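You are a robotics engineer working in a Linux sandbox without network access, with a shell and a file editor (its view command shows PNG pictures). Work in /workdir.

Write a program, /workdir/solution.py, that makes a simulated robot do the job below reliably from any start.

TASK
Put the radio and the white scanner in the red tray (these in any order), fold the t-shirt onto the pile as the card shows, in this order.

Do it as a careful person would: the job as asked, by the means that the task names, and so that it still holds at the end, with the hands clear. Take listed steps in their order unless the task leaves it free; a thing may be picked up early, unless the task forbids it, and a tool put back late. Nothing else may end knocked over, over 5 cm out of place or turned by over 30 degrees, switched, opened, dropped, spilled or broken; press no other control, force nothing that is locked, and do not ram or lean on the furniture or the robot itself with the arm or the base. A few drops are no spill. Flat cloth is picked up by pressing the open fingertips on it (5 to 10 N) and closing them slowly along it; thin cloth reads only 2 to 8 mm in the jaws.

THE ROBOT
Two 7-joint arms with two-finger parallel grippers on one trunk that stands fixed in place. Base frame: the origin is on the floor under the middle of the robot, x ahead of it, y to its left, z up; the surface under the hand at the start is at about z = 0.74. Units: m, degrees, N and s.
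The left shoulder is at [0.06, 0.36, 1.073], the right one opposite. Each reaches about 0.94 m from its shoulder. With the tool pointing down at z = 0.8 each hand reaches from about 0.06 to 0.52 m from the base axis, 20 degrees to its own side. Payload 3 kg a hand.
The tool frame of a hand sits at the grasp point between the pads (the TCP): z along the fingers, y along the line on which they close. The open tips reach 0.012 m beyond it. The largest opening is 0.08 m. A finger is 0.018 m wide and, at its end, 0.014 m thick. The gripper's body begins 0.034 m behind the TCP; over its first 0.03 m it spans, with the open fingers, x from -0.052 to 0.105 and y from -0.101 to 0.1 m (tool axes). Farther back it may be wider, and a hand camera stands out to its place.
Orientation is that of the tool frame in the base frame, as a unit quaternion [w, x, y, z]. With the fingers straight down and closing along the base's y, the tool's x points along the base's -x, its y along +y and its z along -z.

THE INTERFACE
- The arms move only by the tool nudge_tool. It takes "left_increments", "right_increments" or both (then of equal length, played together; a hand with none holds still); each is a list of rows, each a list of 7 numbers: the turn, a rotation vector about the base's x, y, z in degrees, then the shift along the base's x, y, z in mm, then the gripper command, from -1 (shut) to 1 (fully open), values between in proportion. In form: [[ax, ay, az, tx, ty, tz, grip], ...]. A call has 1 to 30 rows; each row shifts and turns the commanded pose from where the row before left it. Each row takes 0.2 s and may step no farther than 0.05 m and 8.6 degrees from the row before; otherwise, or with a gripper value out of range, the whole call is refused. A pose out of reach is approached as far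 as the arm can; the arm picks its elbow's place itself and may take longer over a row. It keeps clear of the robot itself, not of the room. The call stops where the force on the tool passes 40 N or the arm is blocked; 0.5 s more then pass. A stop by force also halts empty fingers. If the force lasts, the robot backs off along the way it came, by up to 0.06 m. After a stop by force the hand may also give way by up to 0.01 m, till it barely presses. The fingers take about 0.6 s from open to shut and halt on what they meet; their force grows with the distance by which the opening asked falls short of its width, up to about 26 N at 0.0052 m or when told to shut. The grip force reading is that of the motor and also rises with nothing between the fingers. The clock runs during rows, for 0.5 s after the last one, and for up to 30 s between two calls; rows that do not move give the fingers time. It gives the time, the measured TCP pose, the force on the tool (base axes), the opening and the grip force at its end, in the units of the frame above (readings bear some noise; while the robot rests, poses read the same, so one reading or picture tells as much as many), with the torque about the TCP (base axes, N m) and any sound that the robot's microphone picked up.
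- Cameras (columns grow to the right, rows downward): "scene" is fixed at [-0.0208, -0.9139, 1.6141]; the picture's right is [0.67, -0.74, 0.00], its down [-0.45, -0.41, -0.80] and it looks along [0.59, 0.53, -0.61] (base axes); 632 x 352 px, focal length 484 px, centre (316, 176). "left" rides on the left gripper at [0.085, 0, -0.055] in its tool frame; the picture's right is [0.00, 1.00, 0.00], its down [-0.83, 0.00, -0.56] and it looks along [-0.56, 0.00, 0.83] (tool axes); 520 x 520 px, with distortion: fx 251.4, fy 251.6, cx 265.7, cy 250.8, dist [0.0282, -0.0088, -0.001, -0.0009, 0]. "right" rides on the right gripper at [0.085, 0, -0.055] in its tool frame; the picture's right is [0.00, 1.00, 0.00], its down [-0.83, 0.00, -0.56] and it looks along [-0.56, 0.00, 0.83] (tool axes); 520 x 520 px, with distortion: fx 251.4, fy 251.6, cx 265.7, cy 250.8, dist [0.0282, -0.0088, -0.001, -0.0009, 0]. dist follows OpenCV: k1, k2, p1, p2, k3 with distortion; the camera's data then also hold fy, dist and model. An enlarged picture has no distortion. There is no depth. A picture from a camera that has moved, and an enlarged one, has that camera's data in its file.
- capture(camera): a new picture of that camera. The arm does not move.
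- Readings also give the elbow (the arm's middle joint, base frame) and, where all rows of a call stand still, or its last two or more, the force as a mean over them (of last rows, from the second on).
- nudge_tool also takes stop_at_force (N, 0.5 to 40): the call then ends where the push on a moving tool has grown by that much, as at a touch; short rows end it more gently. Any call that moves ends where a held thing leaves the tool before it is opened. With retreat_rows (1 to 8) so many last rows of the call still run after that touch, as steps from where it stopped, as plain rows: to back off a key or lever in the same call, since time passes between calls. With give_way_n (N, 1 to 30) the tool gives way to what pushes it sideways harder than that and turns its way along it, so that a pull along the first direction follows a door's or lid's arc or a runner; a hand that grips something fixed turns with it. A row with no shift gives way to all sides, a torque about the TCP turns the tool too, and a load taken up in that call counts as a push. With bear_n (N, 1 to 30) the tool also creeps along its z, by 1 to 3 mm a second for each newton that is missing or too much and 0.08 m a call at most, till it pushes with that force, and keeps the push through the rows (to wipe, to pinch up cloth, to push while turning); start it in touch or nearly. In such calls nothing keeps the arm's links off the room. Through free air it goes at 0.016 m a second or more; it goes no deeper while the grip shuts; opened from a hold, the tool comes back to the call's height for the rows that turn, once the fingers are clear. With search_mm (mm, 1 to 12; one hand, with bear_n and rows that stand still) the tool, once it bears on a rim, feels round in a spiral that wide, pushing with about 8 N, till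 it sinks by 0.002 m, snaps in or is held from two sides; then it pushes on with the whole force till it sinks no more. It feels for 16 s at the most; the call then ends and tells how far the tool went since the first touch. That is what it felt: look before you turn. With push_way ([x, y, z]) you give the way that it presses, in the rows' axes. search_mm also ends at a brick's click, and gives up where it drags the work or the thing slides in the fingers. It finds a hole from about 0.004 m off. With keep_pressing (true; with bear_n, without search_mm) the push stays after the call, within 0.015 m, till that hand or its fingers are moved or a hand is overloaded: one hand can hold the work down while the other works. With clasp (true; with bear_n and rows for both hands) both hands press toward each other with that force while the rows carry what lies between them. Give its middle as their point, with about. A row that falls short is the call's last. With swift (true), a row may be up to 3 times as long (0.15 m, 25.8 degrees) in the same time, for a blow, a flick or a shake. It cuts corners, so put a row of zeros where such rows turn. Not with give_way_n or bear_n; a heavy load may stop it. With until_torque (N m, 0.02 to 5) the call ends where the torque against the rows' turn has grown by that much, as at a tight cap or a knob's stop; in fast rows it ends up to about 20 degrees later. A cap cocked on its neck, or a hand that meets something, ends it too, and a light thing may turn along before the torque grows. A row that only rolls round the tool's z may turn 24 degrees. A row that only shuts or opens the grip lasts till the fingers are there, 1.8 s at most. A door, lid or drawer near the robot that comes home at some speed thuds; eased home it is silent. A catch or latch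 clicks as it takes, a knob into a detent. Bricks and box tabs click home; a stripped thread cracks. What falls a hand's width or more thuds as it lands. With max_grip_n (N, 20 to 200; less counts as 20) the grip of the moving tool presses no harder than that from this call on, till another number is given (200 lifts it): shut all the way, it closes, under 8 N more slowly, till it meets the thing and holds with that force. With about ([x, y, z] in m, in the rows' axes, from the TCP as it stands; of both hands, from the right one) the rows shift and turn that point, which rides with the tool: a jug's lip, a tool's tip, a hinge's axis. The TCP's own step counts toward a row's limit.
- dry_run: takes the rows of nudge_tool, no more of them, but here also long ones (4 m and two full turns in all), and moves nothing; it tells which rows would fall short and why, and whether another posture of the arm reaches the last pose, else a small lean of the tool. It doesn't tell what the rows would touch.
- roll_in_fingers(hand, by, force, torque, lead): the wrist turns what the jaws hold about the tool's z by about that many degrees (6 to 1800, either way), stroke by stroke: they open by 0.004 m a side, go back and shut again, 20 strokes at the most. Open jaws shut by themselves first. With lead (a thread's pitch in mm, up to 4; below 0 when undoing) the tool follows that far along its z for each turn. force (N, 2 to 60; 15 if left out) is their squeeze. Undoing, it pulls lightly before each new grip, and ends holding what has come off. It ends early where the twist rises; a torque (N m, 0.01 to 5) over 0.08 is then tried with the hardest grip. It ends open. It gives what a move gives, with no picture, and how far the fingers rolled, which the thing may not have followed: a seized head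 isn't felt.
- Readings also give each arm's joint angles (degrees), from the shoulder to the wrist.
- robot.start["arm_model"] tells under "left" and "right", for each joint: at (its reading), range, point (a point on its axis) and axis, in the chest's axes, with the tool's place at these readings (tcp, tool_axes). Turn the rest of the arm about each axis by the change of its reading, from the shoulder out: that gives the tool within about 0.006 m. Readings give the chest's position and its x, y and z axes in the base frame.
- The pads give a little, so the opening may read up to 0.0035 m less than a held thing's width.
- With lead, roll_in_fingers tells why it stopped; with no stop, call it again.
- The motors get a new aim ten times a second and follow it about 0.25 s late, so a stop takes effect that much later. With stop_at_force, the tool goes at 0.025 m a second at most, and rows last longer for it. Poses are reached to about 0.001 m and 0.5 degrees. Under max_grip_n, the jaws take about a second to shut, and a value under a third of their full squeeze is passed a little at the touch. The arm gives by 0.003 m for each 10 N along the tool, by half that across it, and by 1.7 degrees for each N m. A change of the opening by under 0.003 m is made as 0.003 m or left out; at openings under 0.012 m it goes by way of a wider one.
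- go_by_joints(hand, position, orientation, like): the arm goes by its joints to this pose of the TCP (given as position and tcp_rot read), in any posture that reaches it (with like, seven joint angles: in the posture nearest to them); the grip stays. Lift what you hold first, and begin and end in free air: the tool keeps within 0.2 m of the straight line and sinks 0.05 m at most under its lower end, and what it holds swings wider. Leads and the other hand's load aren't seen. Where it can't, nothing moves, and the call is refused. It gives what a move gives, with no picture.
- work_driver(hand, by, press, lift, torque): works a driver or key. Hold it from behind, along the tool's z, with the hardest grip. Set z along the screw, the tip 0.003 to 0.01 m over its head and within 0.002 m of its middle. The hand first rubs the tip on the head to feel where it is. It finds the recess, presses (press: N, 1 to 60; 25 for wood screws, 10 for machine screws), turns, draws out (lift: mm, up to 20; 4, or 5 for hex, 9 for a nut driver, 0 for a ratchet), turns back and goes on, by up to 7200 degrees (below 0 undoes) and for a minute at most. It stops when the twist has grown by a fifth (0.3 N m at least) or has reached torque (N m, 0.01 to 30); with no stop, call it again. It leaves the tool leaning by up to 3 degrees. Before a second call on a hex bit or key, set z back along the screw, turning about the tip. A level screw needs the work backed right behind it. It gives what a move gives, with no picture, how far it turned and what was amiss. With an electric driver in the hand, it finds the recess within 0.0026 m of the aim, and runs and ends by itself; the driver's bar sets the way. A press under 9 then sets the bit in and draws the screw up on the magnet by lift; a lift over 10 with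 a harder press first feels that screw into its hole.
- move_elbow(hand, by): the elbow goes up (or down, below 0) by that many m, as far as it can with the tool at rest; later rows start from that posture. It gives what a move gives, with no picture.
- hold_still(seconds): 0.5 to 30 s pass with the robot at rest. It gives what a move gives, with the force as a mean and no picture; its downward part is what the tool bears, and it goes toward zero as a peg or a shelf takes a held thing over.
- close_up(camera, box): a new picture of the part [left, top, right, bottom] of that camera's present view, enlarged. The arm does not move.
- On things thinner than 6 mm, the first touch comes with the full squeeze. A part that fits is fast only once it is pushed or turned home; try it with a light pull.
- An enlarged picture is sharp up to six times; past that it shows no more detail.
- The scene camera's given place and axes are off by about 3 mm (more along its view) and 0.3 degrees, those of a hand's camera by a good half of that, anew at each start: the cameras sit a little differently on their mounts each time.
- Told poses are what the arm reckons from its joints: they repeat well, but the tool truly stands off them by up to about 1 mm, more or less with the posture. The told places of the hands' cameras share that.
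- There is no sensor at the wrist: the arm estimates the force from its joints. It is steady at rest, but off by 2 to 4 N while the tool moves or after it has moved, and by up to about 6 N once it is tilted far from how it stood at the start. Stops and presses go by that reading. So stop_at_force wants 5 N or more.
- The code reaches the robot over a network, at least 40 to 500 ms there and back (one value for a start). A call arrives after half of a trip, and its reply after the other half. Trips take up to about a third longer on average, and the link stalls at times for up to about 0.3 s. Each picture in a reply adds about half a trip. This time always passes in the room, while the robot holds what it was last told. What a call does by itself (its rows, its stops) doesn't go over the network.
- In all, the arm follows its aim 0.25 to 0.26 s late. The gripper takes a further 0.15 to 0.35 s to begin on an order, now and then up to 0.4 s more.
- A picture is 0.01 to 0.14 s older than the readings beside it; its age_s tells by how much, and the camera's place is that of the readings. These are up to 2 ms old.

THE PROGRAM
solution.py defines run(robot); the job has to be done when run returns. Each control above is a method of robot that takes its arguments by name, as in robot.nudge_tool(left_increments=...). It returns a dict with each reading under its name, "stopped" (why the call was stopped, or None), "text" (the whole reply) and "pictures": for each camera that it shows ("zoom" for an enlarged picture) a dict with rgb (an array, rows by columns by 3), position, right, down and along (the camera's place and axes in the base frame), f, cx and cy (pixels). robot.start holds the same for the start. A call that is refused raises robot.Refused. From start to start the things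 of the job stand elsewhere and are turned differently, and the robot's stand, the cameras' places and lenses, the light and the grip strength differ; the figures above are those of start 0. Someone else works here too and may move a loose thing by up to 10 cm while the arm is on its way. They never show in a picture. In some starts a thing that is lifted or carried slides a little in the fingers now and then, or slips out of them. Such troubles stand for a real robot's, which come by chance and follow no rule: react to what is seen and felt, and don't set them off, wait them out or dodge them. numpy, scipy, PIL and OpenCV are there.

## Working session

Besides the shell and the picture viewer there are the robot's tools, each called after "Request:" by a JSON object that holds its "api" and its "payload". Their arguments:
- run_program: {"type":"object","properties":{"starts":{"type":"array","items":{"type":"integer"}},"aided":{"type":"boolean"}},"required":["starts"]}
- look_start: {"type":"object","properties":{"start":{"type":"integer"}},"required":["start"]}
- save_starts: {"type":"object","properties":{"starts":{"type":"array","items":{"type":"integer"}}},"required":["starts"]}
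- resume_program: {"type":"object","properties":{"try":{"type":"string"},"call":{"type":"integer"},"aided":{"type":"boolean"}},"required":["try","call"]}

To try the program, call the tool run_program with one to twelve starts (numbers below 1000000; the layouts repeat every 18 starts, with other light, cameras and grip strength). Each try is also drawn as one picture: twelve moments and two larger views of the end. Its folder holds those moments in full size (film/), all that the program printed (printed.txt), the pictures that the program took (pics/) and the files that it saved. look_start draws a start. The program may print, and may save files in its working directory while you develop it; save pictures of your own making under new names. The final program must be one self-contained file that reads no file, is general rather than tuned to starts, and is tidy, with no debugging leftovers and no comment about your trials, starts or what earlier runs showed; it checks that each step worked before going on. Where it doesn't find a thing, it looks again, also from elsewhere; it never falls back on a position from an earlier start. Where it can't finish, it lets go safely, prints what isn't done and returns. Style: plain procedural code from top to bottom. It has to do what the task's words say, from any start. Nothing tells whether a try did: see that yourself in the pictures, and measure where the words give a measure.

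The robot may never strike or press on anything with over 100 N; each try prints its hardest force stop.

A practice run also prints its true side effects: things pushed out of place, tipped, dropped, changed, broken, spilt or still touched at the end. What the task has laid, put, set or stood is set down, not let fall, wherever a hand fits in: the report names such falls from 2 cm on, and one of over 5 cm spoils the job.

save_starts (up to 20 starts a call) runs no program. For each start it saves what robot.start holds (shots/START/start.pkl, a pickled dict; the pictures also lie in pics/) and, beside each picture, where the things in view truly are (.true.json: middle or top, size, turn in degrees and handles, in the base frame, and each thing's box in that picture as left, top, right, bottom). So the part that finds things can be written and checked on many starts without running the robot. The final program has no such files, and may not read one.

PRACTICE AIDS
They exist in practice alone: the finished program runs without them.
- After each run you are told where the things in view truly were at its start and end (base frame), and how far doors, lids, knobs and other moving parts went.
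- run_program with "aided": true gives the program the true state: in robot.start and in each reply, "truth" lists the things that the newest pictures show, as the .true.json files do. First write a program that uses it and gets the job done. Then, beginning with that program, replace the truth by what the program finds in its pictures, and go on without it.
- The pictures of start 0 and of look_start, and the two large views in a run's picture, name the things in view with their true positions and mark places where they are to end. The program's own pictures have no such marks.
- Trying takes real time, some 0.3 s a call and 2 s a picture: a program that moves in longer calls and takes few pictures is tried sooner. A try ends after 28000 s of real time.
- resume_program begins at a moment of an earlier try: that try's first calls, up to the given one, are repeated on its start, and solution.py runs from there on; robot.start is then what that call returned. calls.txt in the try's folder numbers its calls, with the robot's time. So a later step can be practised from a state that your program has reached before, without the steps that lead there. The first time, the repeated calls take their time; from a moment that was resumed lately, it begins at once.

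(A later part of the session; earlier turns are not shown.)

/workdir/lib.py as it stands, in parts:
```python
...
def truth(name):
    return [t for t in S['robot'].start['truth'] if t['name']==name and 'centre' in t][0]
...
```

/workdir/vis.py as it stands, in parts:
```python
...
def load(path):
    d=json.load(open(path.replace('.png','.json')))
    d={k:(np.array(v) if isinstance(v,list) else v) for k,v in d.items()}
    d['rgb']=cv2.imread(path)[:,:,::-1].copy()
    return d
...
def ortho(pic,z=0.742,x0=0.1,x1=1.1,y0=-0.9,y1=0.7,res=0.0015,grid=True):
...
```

```bash
cd /workdir && cat src/b_see.py
```

```text
# ---------------------------------------------------------------- seeing

def top_view(picture, z):
    """A hand camera's picture on the grid at height z, and which cells it shows."""
    rays = np.dstack([GRID, np.full(GRID.shape[:2], z)]) - picture["position"]
    depth = np.maximum(rays @ picture["along"], 1e-3)
    x, y = rays @ picture["right"] / depth, rays @ picture["down"] / depth
    k1, k2, p1, p2, k3 = picture["dist"]
    r2 = np.minimum(x * x + y * y, 2.5)
    gain = 1 + k1 * r2 + k2 * r2 ** 2 + k3 * r2 ** 3
    x, y = (x * gain + 2 * p1 * x * y + p2 * (r2 + 2 * x * x),
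            y * gain + 2 * p2 * x * y + p1 * (r2 + 2 * y * y))
    column = (picture["f"] * x + picture["cx"]).astype(np.float32)
    row = (picture["fy"] * y + picture["cy"]).astype(np.float32)
    rgb = np.asarray(picture["rgb"], np.float32)
    view = cv2.remap(rgb, column, row, cv2.INTER_LINEAR, borderMode=cv2.BORDER_REPLICATE)
    clear_of_fingers = (y < 0.21) | ((np.abs(x) < 0.25) & (y < 0.65))
    shown = (column > 0) & (column < rgb.shape[1] - 1) & (row > 0) & clear_of_fingers
    return cv2.GaussianBlur(view, (0, 0), 0.8), shown


def excess(view, channel, other):
    return (view[..., channel] - view[..., other]) / (view[..., channel] + view[..., other] + 10)


def is_blue(view):
    return excess(view, 2, 0) > 0.17


def is_red(view):
    return (excess(view, 0, 1) > 0.3) & (excess(view, 1, 2) < 0.2)


def patches(mask, least_area, smooth=3):
    """The connected parts of a mask, without specks, thin spurs and holes."""
    outlines = cv2.findContours(mask.astype(np.uint8), cv2.RETR_EXTERNAL, cv2.CHAIN_APPROX_NONE)[0]
    filled = cv2.drawContours(np.zeros(mask.shape, np.uint8), outlines, -1, 1, cv2.FILLED)
    filled = cv2.morphologyEx(filled, cv2.MORPH_OPEN, np.ones((smooth, smooth), np.uint8))
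    count, labels, stats, _ = cv2.connectedComponentsWithStats(filled)
    return [labels == i for i in range(1, count)
            if stats[i, cv2.CC_STAT_AREA] * CELL ** 2 > least_area]


def seen_whole(patch, shown):
    return not (cv2.dilate(patch.astype(np.uint8), np.ones((5, 5), np.uint8)) & ~shown).any()


def box_around(patch):
    middle, (a, b), angle = cv2.minAreaRect(GRID[patch].astype(np.float32))
    yaw = nearest_turn(angle if a > b else angle + 90, 0)
    return Box(np.array(middle), yaw, max(a, b) + CELL / 2, min(a, b) + CELL / 2)


def outline_side(points, outward):
    """The outermost points on one side, as distances across and along that direction."""
    across = np.floor(points @ heading(outward + 90) / (2 * CELL)).astype(int)
    bins, which = np.unique(across, return_inverse=True)
    outermost = np.full(len(bins), -np.inf)
    np.maximum.at(outermost, which, points @ heading(outward))
    return (bins + 0.5) * 2 * CELL, outermost + CELL / 2


def edge(points, outward, skip=0.15):
    """The straight line through one side of a patch, skipping that share at each end."""
    across, out = outline_side(points, outward)
    keep = slice(int(len(out) * skip), int(len(out) * (1 - skip)))
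    across, out = across[keep], out[keep]
    slope = theilslopes(out, across)[0]
    miss = np.abs(out - slope * across - np.median(out - slope * across))
    good = miss < max(0.004, 1.5 * np.median(miss))
    slope, offset = np.polyfit(across[good], out[good], 1)
    return Line(outward - np.degrees(np.arctan(slope)), offset / np.hypot(1, slope))


def end_part(points, outward, depth):
    out = points @ heading(outward)
    return points[out > out.max() - depth]


def corner(patch, outward):
    """The outermost corner of a patch and the directions of its two sides, or None.

    The side called ahead is the one that follows the corner anticlockwise."""
    cells = max(cv2.findContours(patch.astype(np.uint8), cv2.RETR_EXTERNAL,
                                 cv2.CHAIN_APPROX_NONE)[0], key=len)[:, 0]
    outline = GRID[cells[:, 1], cells[:, 0]]
    outline = np.roll(outline, -np.argmax(outline @ heading(outward)), axis=0)
    sides = []
    for run_of_cells in (outline[1:60], outline[:-60:-1]):
        reach = np.linalg.norm(run_of_cells - outline[0], axis=1)
        points = run_of_cells[(reach > 0.015) & (reach < 0.09)]
        middle = points.mean(0)
        _, spread, axes = np.linalg.svd(points - middle, full_matrices=False)
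        if spread[1] > 0.2 * spread[0]:
            return None
        sides.append((middle, axes[0] * np.sign(axes[0] @ (middle - outline[0]))))
    (start, ahead), (other_start, behind) = sides
    if abs(ahead @ behind) > 0.6:
        return None
    tip = start + ahead * np.linalg.solve(np.array([ahead, -behind]).T, other_start - start)[0]
    return Corner(tip, ahead, behind)


def find_table_edge(picture):
    """The x of the table's front edge: the farthest step in colour across the near view."""
    view, shown = top_view(picture, TABLE)
    near_colour = cv2.dilate((is_blue(view) | is_red(view)).astype(np.uint8), np.ones((11, 11)))
    plain = shown & (near_colour == 0)
    change = np.abs(view[6:] - view[:-6]).sum(-1)
    strength = np.array([np.median(row[both]) if both.sum() > 120 else 0
                         for row, both in zip(change, plain[6:] & plain[:-6])])
    x = GRID[3:-3, 0, 0]
    steps = x[(strength > 25) & (x < 0.55)]
    if not len(steps):
        return None
    peak = np.abs(x - steps.max() + 0.006) < 0.011
    return np.average(x[peak], weights=strength[peak])


def find_tray(picture):
    view, shown = top_view(picture, TABLE + 0.025)
    for patch in patches(is_red(view) & shown, 0.02):
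        box = box_around(patch)
        if seen_whole(patch, shown) and box.length < 0.32:
            return box
    return None


def find_thing(picture, name):
    """The radio is the dark block of its size on the table, the scanner the white one."""
    long, wide, high = SIZE[name]
    view, shown = top_view(picture, TABLE + 0.55 * high)
    plain = shown & (GRID[..., 0] > now["table_edge"] + 0.015) & ~is_blue(view) & ~is_red(view)
    value = view[..., 0 if name == "radio" else 2]
    total, weight = (cv2.blur(np.float32(v), (151, 151)) for v in (value * plain, plain))
    ground = np.where(plain, value, total / np.maximum(weight, 1e-3))
    light = value / np.maximum(cv2.medianBlur(ground.astype(np.uint8), 91), 1)
    yellow = plain & (excess(view, 1, 2) > 0.25)
    green = plain & (excess(view, 1, 0) > 0.025) & (light > 0.4)
    body, label = ((light < 0.53) & ~yellow, green) if name == "radio" else (light > 1.13, yellow)
    mask = cv2.morphologyEx(np.uint8((body | label) & plain), cv2.MORPH_CLOSE, np.ones((3, 3)))
    best, least = None, 0.02
    for patch in patches(mask, 0.4 * long * wide):
        box = box_around(patch)
        misfit = abs(box.length - long) + abs(box.width - wide) - 0.025 * (label[patch].mean() > 0.03)
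        if misfit < least and seen_whole(patch, shown):
            best, least = box, misfit
    return best


def find_pile(picture, z=PILE_TOP - 0.007):
    """The rightmost blue rectangle; its length reaches from the fold to the collar's tips."""
    view, shown = top_view(picture, z)
    for patch in sorted(patches(is_blue(view) & shown, 0.06), key=lambda p: GRID[p][:, 1].mean()):
        points, box = GRID[patch], box_around(patch)
        if not seen_whole(patch, shown) or len(points) * CELL ** 2 < 0.8 * box.length * box.width:
            continue
        yaw = np.mean([edge(points, box.yaw + side).outward - side for side in (90, 180, 270)])
        left, near, right = (edge(points, yaw + side) for side in (90, 180, 270))
        long = (points @ heading(yaw)).max() - meet(near, left) @ heading(yaw)
        ends = meet(near, left, long / 2), meet(near, right, long / 2)
        return Box(np.mean(ends, 0), yaw, long, length(ends[0] - ends[1]))
    return None


def find_shirt(picture, pile, z=TABLE + 0.003):
    """The largest blue patch beside the pile, if all of it is in view."""
    view, shown = top_view(picture, z)
    beside = (GRID - pile.middle) @ heading(pile.yaw + 90) > pile.width / 2 + 0.012
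    found = patches(is_blue(view) & shown & beside, 0.06)
    patch = max(found, key=np.sum) if found else None
    return patch if found and seen_whole(patch, shown) else None
```

```bash
cd /workdir && cat src/c_move.py && cat src/z_dev.py && cat tmp/x_tuck.py && grep side runs/023_start307/log.txt | cut -c1-300
```

```text
# ---------------------------------------------------------------- moving

def position(hand):
    return np.array(now["readings"][hand + "_position"])


def rotation(hand):
    return Rotation.from_quat(np.roll(now["readings"][hand + "_tcp_rot"], -1))


def holds_cloth(hand):
    return 0.0008 < now["readings"][hand + "_opening"] < 0.025


def facing(yaw=0, lean=0, toward=0):
    """Fingers down and turned by yaw, with their tips leaning toward a direction."""
    tilt = Rotation.from_rotvec(np.append(heading(toward - 90), 0) * np.radians(lean))
    return tilt * Rotation.from_euler("z", yaw, degrees=True) * Rotation.from_quat([0, 1, 0, 0])


def to(xy, z, turn=None, opening=None):
    return Pose(np.array([xy[0], xy[1], z]), turn, opening)


def by(hand, xy, z, turn=None, opening=None):
    return Pose(position(hand) + [xy[0], xy[1], z], turn, opening)


def blend(first, second, share):
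    return Rotation.from_rotvec((second * first.inv()).as_rotvec() * share) * first


def present_pose(hand):
    return Pose(position(hand), rotation(hand), now["opening"][hand])


def poses_between(start, goal, stride):
    """The rows of a straight move; each is a dict with a pose for every hand."""
    count = max(max(length(goal[h].at - start[h].at) / stride,
                    np.degrees((goal[h].turn * start[h].turn.inv()).magnitude()) / 8) for h in goal)
    return [{h: Pose(start[h].at + (goal[h].at - start[h].at) * share,
                     blend(start[h].turn, goal[h].turn, share),
                     start[h].opening + (goal[h].opening - start[h].opening) * share) for h in goal}
            for share in np.linspace(0, 1, max(int(np.ceil(count)), 1) + 1)[1:]]


def play(rows, **options):
    for hand in rows[0]:
        poses = [present_pose(hand)] + [row[hand] for row in rows]
        options[hand + "_increments"] = [
            [*(b.turn * a.turn.inv()).as_rotvec(degrees=True).tolist(),
             *(1000 * (b.at - a.at)).tolist(), float(np.clip(2 * b.opening / OPEN - 1, -1, 1))]
            for a, b in zip(poses, poses[1:])]
        now["opening"][hand] = poses[-1].opening
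    now["readings"] = now["robot"].nudge_tool(**options)


def move(left=None, right=None, stride=0.045, **options):
    """Take the hands through their waypoints together, passing over any that is out of reach.

    Tells whether they got to the last one without being stopped."""
    paths = {hand: path for hand, path in (("left", left), ("right", right)) if path}
    goals = [{hand: present_pose(hand) for hand in paths}]
    for waypoints in zip(*paths.values()):
        goals.append({hand: Pose(*(old if new is None else new
                                   for old, new in zip(goals[-1][hand], waypoint)))
                      for hand, waypoint in zip(paths, waypoints)})
    goals, arrived = goals[1:], False
    while goals:
        rows, goal_of_row = [{hand: present_pose(hand) for hand in paths}], []
        for number, goal in enumerate(goals):
            leg = poses_between(rows[-1], goal, stride)
            if number and len(goal_of_row) + len(leg) > 30:
                break
            rows += leg
            goal_of_row += [number] * len(leg)
        play(rows[1:], **options)
        if now["readings"]["stopped"]:
            return False
        misses = [max(length(position(hand) - row[hand].at) for hand in row) for row in rows[1:]]
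        arrived = misses[-1] < 0.009
        goals = goals[goal_of_row[-1 if arrived else np.argmin(misses)] + 1:]
    return arrived


def go(hand, pose):
    """Through free air to a pose, ending in a posture that leaves all joints room."""
    try:
        now["readings"] = now["robot"].go_by_joints(
            hand=hand, position=pose.at.tolist(), like=EASY_POSTURE,
            orientation=np.roll(pose.turn.as_quat(), 1).tolist())
    except now["robot"].Refused:
        move(**{hand: [pose]})


def capture(hand):
    return now["robot"].capture(camera=hand)["pictures"][hand]


def look(hand, target):
    """A picture from high above with the target near its middle, the other hand out of view."""
    other = "left" if hand == "right" else "right"
    if length(position(other)[:2] - ASIDE[other]) > 0.02:
        go(other, to(ASIDE[other], 1.15, facing()))
    wanted = np.add(target, [0.04, 0])
    out = wanted - SHOULDER[hand]
    at = SHOULDER[hand] + out * min(1, 0.58 / length(out))
    go(hand, to(at, 1.28, facing(0, 15 - bearing([0.6, wanted[0] - at[0]]), 180)))
    return capture(hand)


def search(hand, target, find, what):
    """Look at the target, and then from other places, till find has a result."""
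    for shift in ([0, 0], [0.07, -0.07], [-0.07, 0.07], [0.12, 0.12], [-0.05, -0.15]):
        found = find(look(hand, np.add(target, shift)))
        if found is not None:
            return found
    raise Failed(f"I cannot find {what}")


def pinch(z, opening, **holds):
    """Press the open fingertips on the cloth and close them along it, each hand at its hold.

    A hand that catches nothing tries again, pressing a little harder."""
    for deeper in (0, 0.0015, 0.003):
        if not move(**{hand: [to(xy, z + 0.05, turn, opening), to(xy, z + 0.007)]
                       for hand, (xy, turn) in holds.items()}):
            return False
        move(stride=0.004, **{hand: [to(xy, z - deeper)] for hand, (xy, _) in holds.items()})
        for _ in range(3):
            if move(**{hand: [Pose(opening=0)] for hand in holds}):
                break
        holds = {hand: hold for hand, hold in holds.items() if not holds_cloth(hand)}
        if not holds:
            return True
    return False


def release(away, opening=0.03, hands=("left", "right")):
    """Open the fingers, draw them off the cloth's edge and lift them clear."""
    for _ in range(3):
        if move(**{hand: [Pose(opening=opening)] for hand in hands}):
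            break
    move(stride=0.03, **{hand: [by(hand, away, 0.005), by(hand, away, 0.06),
                                by(hand, away + SHOULDER[hand] / 8, 0.13, opening=OPEN)]
                         for hand in hands})


def let_go():
    """Lower whatever the hands hold onto what is under it, open them and lift them."""
    for hand in SHOULDER:
        if now["opening"][hand] == 0:
            move(stop_at_force=8, **{hand: [to(position(hand), TABLE + 0.02)]})
    for hand in SHOULDER:
        move(**{hand: [Pose(opening=OPEN)]})
        move(**{hand: [to(position(hand), max(position(hand)[2], 0.95))]})


def require(worked, problem):
    if not worked:
        raise Failed(problem)



# ======== development tail (not part of the final program)
import os as _os, sys as _sys, time as _time, json as _json
K = int(_os.getcwd().split('start')[-1].split('_')[0])
_t0 = _time.time()
def note(*a): print(*a, file=open('log.txt', 'a'))
def _fmt(v):
    if isinstance(v, np.ndarray): return str(np.round(v, 4).tolist()) if v.size < 8 else 'arr%s' % (v.shape,)
    if isinstance(v, (tuple, list)): return '(' + ' '.join(_fmt(x) for x in v) + ')'
    if isinstance(v, (float, np.floating)): return '%.4f' % v
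    return 'pic' if isinstance(v, dict) else type(v).__name__ if isinstance(v, Rotation) else str(v)
def _where():
    f = _sys._getframe(2); names = []
    while f:
        n = f.f_code.co_name
        if n not in ('play', 'move', 'call', 'w', 'run', '_run', 'fold_shirt') and not n.startswith('<') and f.f_globals is globals(): names.append('%s:%d' % (n[:12], f.f_lineno))
        f = f.f_back
    return '/'.join(names[::-1][:1] + names[:1][:len(names) - 1])
class _Spy:
    def __init__(s, robot): s.robot = robot; s.start = robot.start; s.Refused = robot.Refused; s.n = 0
    def __getattr__(s, name):
        def call(**kw):
            try: r = getattr(s.robot, name)(**kw)
            except s.Refused as e:
                note('   REFUSED', _where(), name, str(e)[:200]); raise
            s.n += 1
            if name == 'capture':
                note('%3d %-28s PIC %s' % (s.n, _where(), kw['camera']))
                for t in r.get('truth', []): open('truth.txt', 'a').write(_json.dumps([s.n, t]) + '\n')
            elif name != 'dry_run':
                note('%3d %-28s t=%.0f/%.0f' % (s.n, _where(), r['clock'], _time.time() - _t0), *['%s %s F%s o%.4f' % (h[0], np.round(r[h + '_position'], 3), r[h + '_wrist_force'], r[h + '_opening']) for h in SHOULDER if h + '_increments' in kw or kw.get('hand') == h], 'STOP ' + r['stopped'][:160] if r['stopped'] else '')
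                if 'out of reach' in r['text']: note('   SHORT', ' | '.join(l.replace('hand out of reach, approached as far as the arm can', '') for l in r['text'].split('\n') if 'out of reach' in l)[:300], r['left_joint angles'], r['right_joint angles'])
            return r
        return call
def _watch(name):
    f = globals()[name]
    def w(*a, **k):
        v = f(*a, **k); note('      %s%s -> %s' % (name, _fmt([x for x in a if isinstance(x, (str, int, float, Box))]), _fmt(v))); return v
    globals()[name] = w
for _n in 'find_table_edge find_tray find_thing find_pile corner unmoved sides_of take_sleeve_and_hem spread_and_fold_far_side fold_near_side fold_hem_up place_beside'.split(): _watch(_n)
_run = run
def run(robot):
    spy = _Spy(robot)
    _json.dump(robot.start.get('truth'), open('truth0.json', 'w'))
    if 'vary' in globals(): vary(K)
    globals().get('main', _run)(spy)
    if 'truth' in robot.start and 'home' in now: side_view(now['home'])
    spy.capture(camera='scene')
def side_view(home):
    go('right', to(home.middle + [-0.02, 0.27], 0.86, facing(-90, 45, -90)))
    capture('right')
_fp = find_pile
def find_pile(*a):
    v = _fp(*a)
    if v is not None: now.setdefault('home', v)
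    return v
V = dict(hs=0.03, hi=0.015, ho=0.045, fs=0.02, fi=0.013, fo=0.042)
PILES = {307: Box(np.array([0.5059, -0.3733]), 2.05, 0.353, 0.275), 317: Box(np.array([0.421, -0.4126]), 1.9, 0.352, 0.272)}
def main(robot):
    now.update(robot=robot, readings=robot.start, opening={"left": OPEN, "right": OPEN})
    pile = PILES[K]
    def outline():
        view, shown = top_view(look("right", pile.middle), PILE_TOP + 0.008)
        patch = max(patches(is_blue(view) & shown, 0.06), key=np.sum)
        res = {}
        for side in (90, -90):
            along, out = outline_side(GRID[patch] - pile.middle, pile.yaw + side)
            along = along * -np.sign(side)
            note('   side', side, [int(1000 * np.interp(x, *zip(*sorted(zip(along, out))))) for x in np.arange(-0.15, 0.16, 0.03)])
            res[side] = along[np.argmax(out)], out.max()
        return res
    res = outline()
    x, out = res[-90]
    ahead, right = heading(pile.yaw), heading(pile.yaw - 90)
    for dx, inside in ((-0.01, 0.008), (-0.09, 0.008), (-0.01, 0.02)):
        at = lambda o: pile.middle + ahead * (x + dx) + right * (o + 0.009)
        turn = facing(pile.yaw + 90)
        move(right=[to(at(out + 0.015), 0.9, turn, 0.04), to(at(out + 0.015), PILE_TOP + 0.005)])
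        move(stride=0.012, right=[to(at(0.148), PILE_TOP + 0.005), to(at(0.145), PILE_TOP + 0.015), to(at(0.143 - inside), PILE_TOP + 0.015)])
        move(right=[to(at(0.17), PILE_TOP + 0.017), to(at(0.18), 0.9)])
        outline()
   side 90 [147, 150, 151, 151, 153, 155, 157, 158, 155, 154, 153]
   side -90 [136, 139, 144, 150, 154, 161, 170, 158, 141, 138, 133]
   side 90 [149, 151, 151, 152, 155, 156, 159, 160, 157, 156, 155]
   side -90 [136, 139, 144, 149, 150, 153, 158, 148, 137, 136, 131]
   side 90 [149, 150, 151, 152, 155, 156, 159, 158, 157, 156, 155]
   side -90 [138, 139, 142, 147, 150, 155, 158, 148, 138, 136, 131]
   side 90 [149, 151, 151, 152, 153, 156, 159, 158, 157, 156, 155]
   side -90 [138, 139, 142, 145, 142, 143, 150, 138, 135, 136, 129]
```

```bash
cd /workdir && cat st.py | head -50; cat met.py; cat runs/023_start307/log.txt | cut -c1-200; ls runs/023_start307 runs/023_start307/pics
```

```text
import sys,glob,subprocess,re
# st.py run tag nth out cols res x0 x1 y0 y1 z [starts...]: nth picture whose log line contains tag
from vis import *
run,tag,nth,out=sys.argv[1:5]; cols=int(sys.argv[5]); res,x0,x1,y0,y1,z=map(float,sys.argv[6:12]); starts=sys.argv[12:]
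ds=[f'runs/{run}_start{k}' for k in starts] or sorted(glob.glob(f'runs/{run}_start*'),key=lambda s:int(s.split('start')[-1]))
ims=[]
for d in ds:
    L=[l for l in open(d+'/log.txt') if ' PIC ' in l]
    F=sorted(f for f in glob.glob(d+'/pics/*.png') if not f.split('/')[-1].startswith('000'))[-len(L):]
    F=[f for f,l in zip(F,L) if re.search(tag,l)]
    if not len(F)>int(nth)>=-len(F): continue
    f=F[int(nth)]
    im=ortho(load(f),z=z,x0=x0,x1=x1,y0=y0,y1=y1,res=res) if res>0 else cv2.imread(f)
    k=int(d.split('start')[-1])
    cv2.putText(im,'%d (L%d) %s'%(k,k%18,f.split('/')[-1][:-4]),(30,im.shape[0]-6),0,0.5,(0,120,0),2); ims.append(im)
rows=[np.hstack(ims[i:i+cols]) for i in range(0,len(ims),cols)]
W=max(r.shape[1] for r in rows)
cv2.imwrite(out,np.vstack([np.pad(r,((0,0),(0,W-r.shape[1]),(0,0))) for r in rows]))
import sys,glob,json,re,numpy as np
# met.py run : compact outcome per try (aided runs)
for d in sorted(glob.glob(f'runs/{sys.argv[1]}_start*'),key=lambda s:int(s.split('start')[-1])):
    k=int(d.split('start')[-1]); log=open(d+'/log.txt').read(); L=log.split('\n')
    var=re.search(r'VAR (.*)',log); var=' '.join('%g'%(float(x)*(1000 if abs(float(x))<1 else 1)) for x in re.findall(r': (-?[\d.]+)',var[1])) if var else ''
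    def op(tag,n):
        l=[x for x in L if tag in x and re.search(r' l \[.* r \[',x) and 'o0.00' in x]
        return '/'.join('%.0f'%(float(x)*1e4) for x in re.findall(r' o(0\.\d+)',l[n])) if l else '-'
    out='%d L%d [%s] hem %s fold %s stops %d short %d'%(k,k%18,var,op('fold_hem_up',-1),op('turn_over',-1),log.count('STOP'),log.count('SHORT'))
    try: T=[json.loads(l) for l in open(d+'/truth.txt')]
    except FileNotFoundError: T=[]
    S=[(n,t) for n,t in T if t['name']=='blue t-shirt']; P=[(n,t) for n,t in T if t['name'].startswith('folded') and t['centre'][2]>0.76]
    if S and P and P[-1][0]>=S[-1][0]-2:
        s,p,p0=S[-1][1],P[-1][1],P[0][1]; a=np.radians(p['yaw']+90); R=np.array([[np.cos(a),np.sin(a)],[-np.sin(a),np.cos(a)]])
        f=lambda q:(R@(np.array(q[:2])-p['centre'][:2])*1000).round().astype(int).tolist()
        c=sorted(map(f,s['corners']),key=lambda q:(q[0]>0,q[1]))
        out+='\n    corners %s neck %s own %s top %.0f | pile moved %s %.0f'%(c,f(s['neck']),[f(q) for q in s['own_corners']],(s['top_z']-0.779)*1000,((np.array(p['centre'])-p0['centre'])[:2]*1000).round(),p['yaw']-p0['yaw'])
    print(out.replace(', ',','),open(d+'/printed.txt').read().strip()[-120:])
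  1 main:824/go:350              t=233/724 r [ 0.546 -0.374  1.28 ] F[-0.6, -0.3, 0.8] o0.0799 
  2 main:824/capture:358         PIC right
   side 90 [147, 150, 151, 151, 153, 155, 157, 158, 155, 154, 153]
   side -90 [136, 139, 144, 150, 154, 161, 170, 158, 141, 138, 133]
  3 main:830                     t=237/729 r [ 0.536 -0.568  0.784] F[-0.2, 0.6, 1.2] o0.0400 
  4 main:831                     t=239/737 r [ 0.536 -0.517  0.794] F[-0.5, -3.7, -0.1] o0.0396 
  5 main:832                     t=240/742 r [ 0.536 -0.56   0.9  ] F[-1.1, 0.9, -1.0] o0.0400 
  6 main:833/go:350              t=244/743 r [ 0.546 -0.373  1.28 ] F[1.1, -0.9, -0.5] o0.0400 
  7 main:833/capture:358         PIC right
   side 90 [149, 151, 151, 152, 155, 156, 159, 160, 157, 156, 155]
   side -90 [136, 139, 144, 149, 150, 153, 158, 148, 137, 136, 131]
  8 main:830                     t=247/746 r [ 0.457 -0.571  0.783] F[-0.4, 0.9, 0.3] o0.0400 
  9 main:831                     t=249/751 r [ 0.456 -0.519  0.794] F[-0.4, -1.9, -0.9] o0.0396 
 10 main:832                     t=251/756 r [ 0.456 -0.564  0.9  ] F[-0.1, -1.5, -1.1] o0.0400 
 11 main:833/go:350              t=254/758 r [ 0.546 -0.374  1.28 ] F[-0.1, -0.8, -1.2] o0.0400 
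 12 main:833/capture:358         PIC right
   side 90 [149, 150, 151, 152, 155, 156, 159, 158, 157, 156, 155]
   side -90 [138, 139, 142, 147, 150, 155, 158, 148, 138, 136, 131]
 13 main:830                     t=258/761 r [ 0.537 -0.568  0.784] F[-0.1, -0.6, 0.6] o0.0400 
 14 main:831                     t=260/767 r [ 0.535 -0.504  0.794] F[-0.9, -1.6, -0.2] o0.0400 
 15 main:832                     t=262/772 r [ 0.536 -0.562  0.9  ] F[-0.3, -0.2, -1.3] o0.0400 
 16 main:833/go:350              t=265/774 r [ 0.546 -0.373  1.28 ] F[-0.8, -1.9, -0.4] o0.0400 
 17 main:833/capture:358         PIC right
   side 90 [149, 151, 151, 152, 153, 156, 159, 158, 157, 156, 155]
   side -90 [138, 139, 142, 145, 142, 143, 150, 138, 135, 136, 129]
 18                              PIC scene
runs/023_start307:
calls.txt
film
film.png
log.txt
pics
printed.txt
solution.py
truth.txt
truth0.json

runs/023_start307/pics:
138_right.json
138_right.png
140_right.json
140_right.png
146_right.json
146_right.png
151_right.json
151_right.png
157_right.json
157_right.png
158_scene.json
158_scene.png
```

```bash
cd /workdir && python3 - <<'E'
from vis import *
import cv2, numpy as np
ims=[ortho(load(f'runs/023_start307/pics/{n}_right.png'),z=0.79,x0=0.28,x1=0.74,y0=-0.6,y1=-0.16,res=0.0012) for n in (140,146,151,157)]
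cv2.imwrite('tmp/tuck.png',np.hstack(ims))
E
```

```text
(no output)
```

View /workdir/tmp/tuck.png

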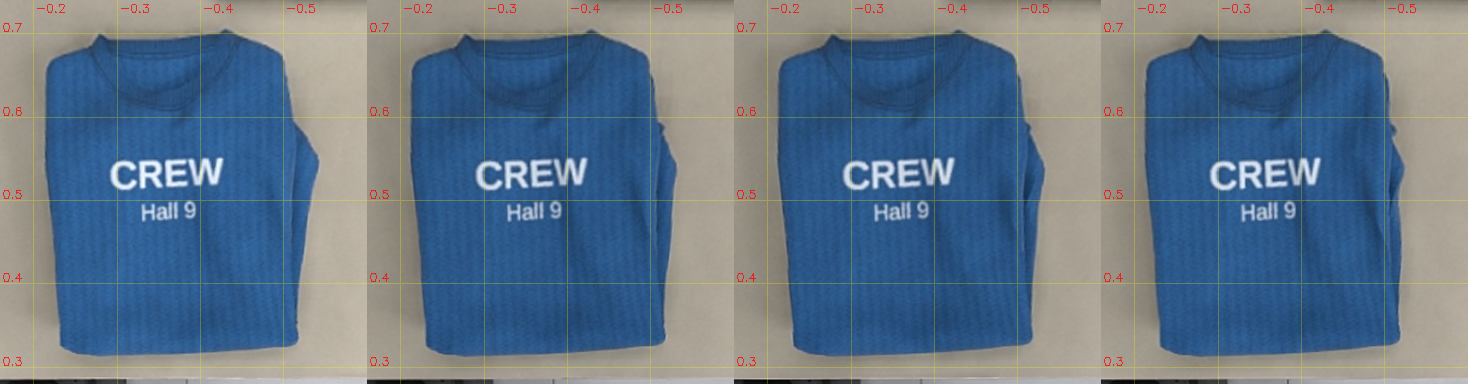

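```bash
cd /workdir && python3 - <<'E'
import json
T=[json.loads(l) for l in open('runs/022_start310/truth.txt')]
last={}
for n,t in T: last[t['name']]=(n,t)
for k,(n,t) in last.items():
    if 'shirt' in k or 'fold' in k: print(n,json.dumps(t)[:1200]); print()
E
python3 met.py 022; cat fin.py; cat tmp/x_var.py
```

```text
118 {"name": "blue t-shirt", "centre": [0.402, -0.513, 0.793], "corners": [[0.228, -0.39, 0.797], [0.25, -0.652, 0.795], [0.583, -0.635, 0.785], [0.546, -0.362, 0.791]], "top_z": 0.818, "own_corners": [[0.516, -0.439, 0.799], [0.542, -0.609, 0.79], [0.502, -0.6, 0.806], [0.482, -0.431, 0.795]], "lies_open": 0.29, "neck": [0.58, -0.501, 0.781]}

118 {"name": "folded blue t-shirt", "centre": [0.443, -0.51, 0.749], "size": [0.286, 0.372, 0.02], "yaw": -89.0, "tilt": 0, "foot_top_z": [0.736, 0.762]}

306 L0 [16 15 45 5] hem 25/28 fold 53/62 stops 1 short 0
    corners [[-190,-138],[-198,133],[146,-133],[144,114]] neck [154,1] own [[80,77],[94,-115],[66,-92],[51,77]] top 35 | pile moved [1. 1.] 0 
307 L1 [16 15 45 9] hem 25/36 fold 72/65 stops 0 short 0
    corners [[-182,-137],[-174,140],[166,-121],[158,147]] neck [187,12] own [[93,100],[88,-128],[88,-90],[70,97]] top 34 | pile moved [3. 2.] 0 
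309 L3 [16 20 55 5] hem 60/39 fold 68/73 stops 0 short 0
    corners [[-191,-143],[-191,140],[156,-100],[129,142]] neck [150,13] own [[95,51],[76,-71],[41,-93],[38,101]] top 39 | pile moved [0. 0.] 0 
310 L4 [16 20 55 9] hem 32/68 fold 57/67 stops 0 short 0
    corners [[-182,-138],[-195,125],[151,-132],[124,142]] neck [153,2] own [[91,66],[111,-105],[72,-95],[58,75]] top 39 | pile moved [-2. -1.] 0 
311 L5 [16 15 45 5] hem 37/37 fold 74/78 stops 0 short 0
    corners [[-166,-144],[-193,134],[159,-139],[137,130]] neck [170,-7] own [[90,82],[106,-132],[89,-98],[56,80]] top 42 | pile moved [ 6. -1.] -1 
312 L6 [16 15 45 9] hem 28/36 fold 64/64 stops 1 short 0
    corners [[-194,-131],[-195,129],[142,-133],[151,112]] neck [154,-11] own [[90,45],[103,-82],[58,-77],[56,71]] top 40 | pile moved [-2. -2.] 0 
314 L8 [16 20 55 5] hem 43/43 fold 76/72 stops 0 short 0
    corners [[-175,-135],[-183,133],[148,-138],[148,130]] neck [162,7] own [[120,64],[119,-128],[81,-91],[47,95]] top 39 | pile moved [0. 0.] 0 
315 L9 [16 20 55 9] hem 31/44 fold 58/70 stops 2 short 0
    corners [[-207,-141],[-222,133],[128,-125],[95,142]] neck [126,10] own [[71,58],[83,-120],[53,-76],[20,90]] top 37 | pile moved [ 7. -1.] 0 
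316 L10 [16 15 45 5] hem 39/36 fold 70/64 stops 1 short 0
    corners [[-180,-133],[-182,139],[141,-150],[137,106]] neck [158,-19] own [[101,68],[117,-138],[55,-124],[54,80]] top 38 | pile moved [-10.  -3.] 1 
317 L11 [16 15 45 9] hem 31/37 fold 61/65 stops 2 short 0
    corners [[-197,-147],[-193,124],[142,-122],[127,147]] neck [148,-11] own [[107,67],[93,-139],[45,-106],[53,78]] top 35 | pile moved [0. 0.] 0 
318 L12 [16 20 55 5] hem 60/36 fold 70/70 stops 1 short 0
    corners [[-179,-143],[-188,131],[145,-131],[123,142]] neck [153,-11] own [[87,71],[93,-79],[67,-93],[49,75]] top 37 | pile moved [ 3. -1.] -2 
319 L13 [16 20 55 9] hem 66/68 fold 70/70 stops 1 short 0
    corners [[-166,-142],[-172,136],[166,-122],[192,80]] neck [176,1] own [[105,48],[104,-82],[87,-75],[60,97]] top 44 | pile moved [-20.   3.] 1 
import sys,glob,re
from vis import *
# fin.py run out : picture after the turn-over, centred on the pile
run,out=sys.argv[1:3]; ims=[]
for d in sorted(glob.glob(f'runs/{run}_start*'),key=lambda s:int(s.split('start')[-1])):
    lines=open(d+'/log.txt').read().split('\n')
    L=[i for i,l in enumerate(lines) if ' PIC ' in l]
    F=sorted(f for f in glob.glob(d+'/pics/*.png') if not f.split('/')[-1].startswith('000'))[-len(L):]
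    last=[i for i,l in enumerate(lines) if 'turn_over' in l]
    if not last: continue
    P=[(f,i) for f,i in zip(F,L) if i>last[-1] and 'right' in f]
    if not P: continue
    f,i=P[int(sys.argv[3]) if len(sys.argv)>3 else 0]; pic=load(f); c=pic['position'][:2]+[0.03,0]
    im=ortho(pic,z=0.79,x0=c[0]-0.25,x1=c[0]+0.25,y0=c[1]-0.22,y1=c[1]+0.22,res=0.0011)[:454,:400]
    k=int(d.split('start')[-1]); cv2.putText(im,'%d (L%d)'%(k,k%18),(30,im.shape[0]-6),0,0.5,(0,120,0),2); ims.append(im)
rows=[np.hstack(ims[i:i+4]) for i in range(0,len(ims),4)]
W=max(r.shape[1] for r in rows)
cv2.imwrite(out,np.vstack([np.pad(r,((0,0),(0,W-r.shape[1]),(0,0))) for r in rows]))
def vary(K):
    i = STARTS.index(K)
    V.clear()
    V.update(hs=0.016, hi=[0.015,0.02][i//2%2], ho=[0.045,0.055][i//2%2], hl=[5,9][i%2])
    note('VAR', V)
STARTS = [306, 307, 309, 310, 311, 312, 314, 315, 316, 317, 318, 319]
```

```bash
cd /workdir && for r in 020 021; do python3 met.py $r | grep -v corners; grep -h VAR runs/${r}_start*/log.txt | head -1; done; grep -n "def vary" -A8 runs/021_start*/solution.py | head -12; grep -n "def fold_hem_up" -A22 $(ls -d runs/021_start* | head -1)/solution.py
```

```text
270 L0 [17 15 45 20 25 60] hem 30/23 fold 76/76 stops 1 short 0
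273 L3 [20 25 65 20 35 78] hem 48/22 fold 76/70 stops 0 short 0
274 L4 [30 30 50 20 22 45] hem 38/21 fold 66/53 stops 1 short 1
275 L5 [45 25 60 20 25 60] hem 43/31 fold 65/71 stops 0 short 0
277 L7 [17 15 45 20 35 78] hem 41/20 fold 78/82 stops 9 short 0
278 L8 [20 25 65 20 22 45] hem 43/43 fold 65/58 stops 0 short 0
281 L11 [30 30 50 20 25 60] hem 36/23 fold 67/59 stops 2 short 0
282 L12 [45 25 60 20 35 78] hem 47/22 fold 74/68 stops 0 short 0
283 L13 [17 15 45 20 22 45] hem 27/24 fold 61/61 stops 0 short 0
285 L15 [20 25 65 20 25 60] hem 42/45 fold 70/64 stops 0 short 0
286 L16 [30 30 50 20 35 78] hem 30/30 fold 95/80 stops 9 short 0
287 L17 [45 25 60 20 22 45] hem 53/23 fold 69/67 stops 1 short 0
VAR {'hs': 0.017, 'hi': 0.015, 'ho': 0.045, 'fs': 0.02, 'fi': 0.025, 'fo': 0.06}
288 L0 [17 15 45 0 20 23 50 25 40] hem 31/35 fold 68/70 stops 1 short 0
289 L1 [17 15 45 10 20 23 50 55 40] hem 40/27 fold 75/72 stops 1 short 0
290 L2 [12 15 45 0 20 23 50 45 20] hem 30/30 fold 69/66 stops 1 short 0
291 L3 [12 15 45 10 20 23 50 25 40] hem 30/23 fold 69/71 stops 0 short 0
292 L4 [17 15 45 0 20 23 50 55 40] hem 42/36 fold 70/70 stops 2 short 2
294 L6 [17 15 45 10 20 23 50 45 20] hem 43/23 fold 72/75 stops 0 short 1
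295 L7 [12 15 45 0 15 23 50 25 40] hem 47/25 fold 72/67 stops 0 short 0
297 L9 [12 15 45 10 15 23 50 55 40] hem 40/20 fold 73/66 stops 0 short 1
298 L10 [17 15 45 0 15 23 50 45 20] hem 30/37 fold 81/59 stops 0 short 0
302 L14 [17 15 45 10 15 23 50 25 40] hem 46/22 fold 75/78 stops 4 short 0
304 L16 [12 15 45 0 15 23 50 55 40] hem 26/42 fold 75/68 stops 1 short 0
305 L17 [12 15 45 10 15 23 50 45 20] hem 40/21 fold 71/73 stops 1 short 0
VAR {'hs': 0.017, 'hi': 0.015, 'ho': 0.045, 'hl': 0, 'fs': 0.02, 'fi': 0.023, 'fo': 0.05, 'rs': 0.025, 'ro': 0.04}
runs/021_start288/solution.py:809:def vary(K):
runs/021_start288/solution.py-810-    i = STARTS.index(K)
runs/021_start288/solution.py-811-    V.clear()
runs/021_start288/solution.py-812-    V.update(hs=[0.017,0.012][i//2%2], hi=0.015, ho=0.045, hl=[0,10][i%2], fs=[0.02,0.015][i//6], fi=0.023, fo=0.05)
runs/021_start288/solution.py-813-    V.update(zip(('rs','ro'), [(0.025,0.04),(0.055,0.04),(0.045,0.02)][i % 3]))
runs/021_start288/solution.py-814-    note('VAR', V)
runs/021_start288/solution.py-815-STARTS = [288, 289, 290, 291, 292, 294, 295, 297, 298, 302, 304, 305]
--
runs/021_start289/solution.py:809:def vary(K):
runs/021_start289/solution.py-810-    i = STARTS.index(K)
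runs/021_start289/solution.py-811-    V.clear()
runs/021_start289/solution.py-812-    V.update(hs=[0.017,0.012][i//2%2], hi=0.015, ho=0.045, hl=[0,10][i%2], fs=[0.02,0.015][i//6], fi=0.023, fo=0.05)
609:def fold_hem_up(middle, fold_y, pile):
610-    """Draw the shirt along by its hem till the fold will come at fold_y, then lay the hem back."""
611-    points = GRID[look_at_shirt(middle, pile, TABLE + 0.005)]
612-    near, far, yaw = sides_of(points)
613-    require(abs(near.offset + far.offset - pile.width) < 0.04, "the sides are not folded in well")
614-    lower_part = end_part(points, yaw + 90, 0.15)
615-    hem = edge(lower_part, yaw + 90)
616-    far_hold, near_hold = (meet(edge(lower_part, yaw + side), hem, V["hs"], V["hi"]) for side in (0, 180))
617-    down = heading(yaw + 90)
618-
619-    move(left=[to(far_hold + [-0.13, 0.11], 1.0, facing(-90), V["ho"]),
620-               to(far_hold, 0.88, facing(yaw - 180))],
621-         right=[to(near_hold - [0, 0.34], 1.0, facing(yaw), V["ho"]), to(near_hold - [0, 0.25], 0.92)])
622-    require(pinch(TABLE + 0.015, V["ho"], left=(far_hold, facing(yaw - 180))), "the hem cannot be pinched")
623-    move(left=[to(far_hold, 0.775), to(far_hold, 0.785, facing(yaw - 180, 40 - V["hl"], -90))],
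624-         right=[Pose(), to(near_hold - [0, 0.02], 0.83, facing(yaw, V["hl"], 90))])
625-    require(pinch(TABLE + 0.015 + 0.0003 * V["hl"], V["ho"], right=(near_hold, facing(yaw, V["hl"], 90))),
626-            "the hem cannot be pinched")
627-
628-    flap = pile.length - 0.048
629-    to_fold = fold_y - (far_hold + near_hold)[1] / 2
630-    draw, land = to_fold + flap - 0.102, to_fold - flap + 0.023
631-    paths = {}
```

```bash
cd /workdir && python3 met.py 021 | sed -e 's/own \[.*\]\] top/top/' | paste - - | sed -e 's/hem.*short [0-9]*//' -e 's/\[[0-9]* 15 45 [0-9]* [0-9]* 23 50/[/' | cut -c1-170; grep -n "0.808\|release(-" runs/021_start288/solution.py; grep -n "^def release" -A10 runs/021_start288/solution.py
```

```text
288 L0 [ 25 40] 	    corners [[-171,-140],[-175,137],[163,-135],[136,139]] neck [163,2] top 44 | pile moved [ 1. -2.] 0 
289 L1 [ 55 40] 	    corners [[-186,-137],[-192,134],[160,-120],[137,139]] neck [160,13] top 36 | pile moved [ 4. -1.] 1 
290 L2 [ 45 20] 	    corners [[-190,-146],[-194,131],[152,-135],[122,152]] neck [158,1] top 34 | pile moved [0. 0.] 0 
291 L3 [ 25 40] 	    corners [[-170,-146],[-185,145],[147,-124],[134,150]] neck [159,9] top 39 | pile moved [0. 0.] 0 
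292 L4 [ 55 40] 	    corners [[-171,-134],[-193,128],[165,-135],[141,142]] neck [172,-3] top 47 | pile moved [0. 0.] 1 
294 L6 [ 45 20] 	    corners [[-191,-138],[-215,125],[142,-133],[118,132]] neck [145,-9] top 33 | pile moved [-1.  0.] 1 
295 L7 [ 25 40] 	    corners [[-174,-142],[-190,132],[146,-162],[148,121]] neck [168,-29] top 40 | pile moved [-3. -3.] -1 
297 L9 [ 55 40] 	    corners [[-187,-141],[-178,147],[142,-157],[148,119]] neck [166,-26] top 38 | pile moved [3. 1.] -1 
298 L10 [ 45 20] 	    corners [[-190,-138],[-197,131],[152,-115],[125,135]] neck [144,11] top 40 | pile moved [-8.  0.] 1 
302 L14 [ 25 40] 	    corners [[-169,-136],[-183,128],[146,-146],[144,135]] neck [159,-13] top 39 | pile moved [-3. -2.] 1 
304 L16 [ 55 40] 	    corners [[-187,-139],[-182,141],[157,-143],[157,125]] neck [172,-12] top 36 | pile moved [-1.  1.] 0 
305 L17 [ 45 20] 	    corners [[-189,-139],[-193,132],[135,-123],[143,118]] neck [149,-2] top 33 | pile moved [ 5. -3.] -1 
643:    release(-0.025 * down, hands=["left"])
707:            (front + (0.007 + 0.8 * V["fi"]) * ahead, 0.808, 1, (20, -90), (15, 90))):
715:    release(-V["rs"] * ahead, V["ro"])
400:def release(away, opening=0.03, hands=("left", "right")):
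401-    """Open the fingers, draw them off the cloth's edge and lift them clear."""
402-    for _ in range(3):
403-        if move(**{hand: [Pose(opening=opening)] for hand in hands}):
404-            break
405-    move(stride=0.03, **{hand: [by(hand, away, 0.005), by(hand, away, 0.06),
406-                                by(hand, away + SHOULDER[hand] / 8, 0.13, opening=OPEN)]
407-                         for hand in hands})
408-
409-
410-def let_go():
```

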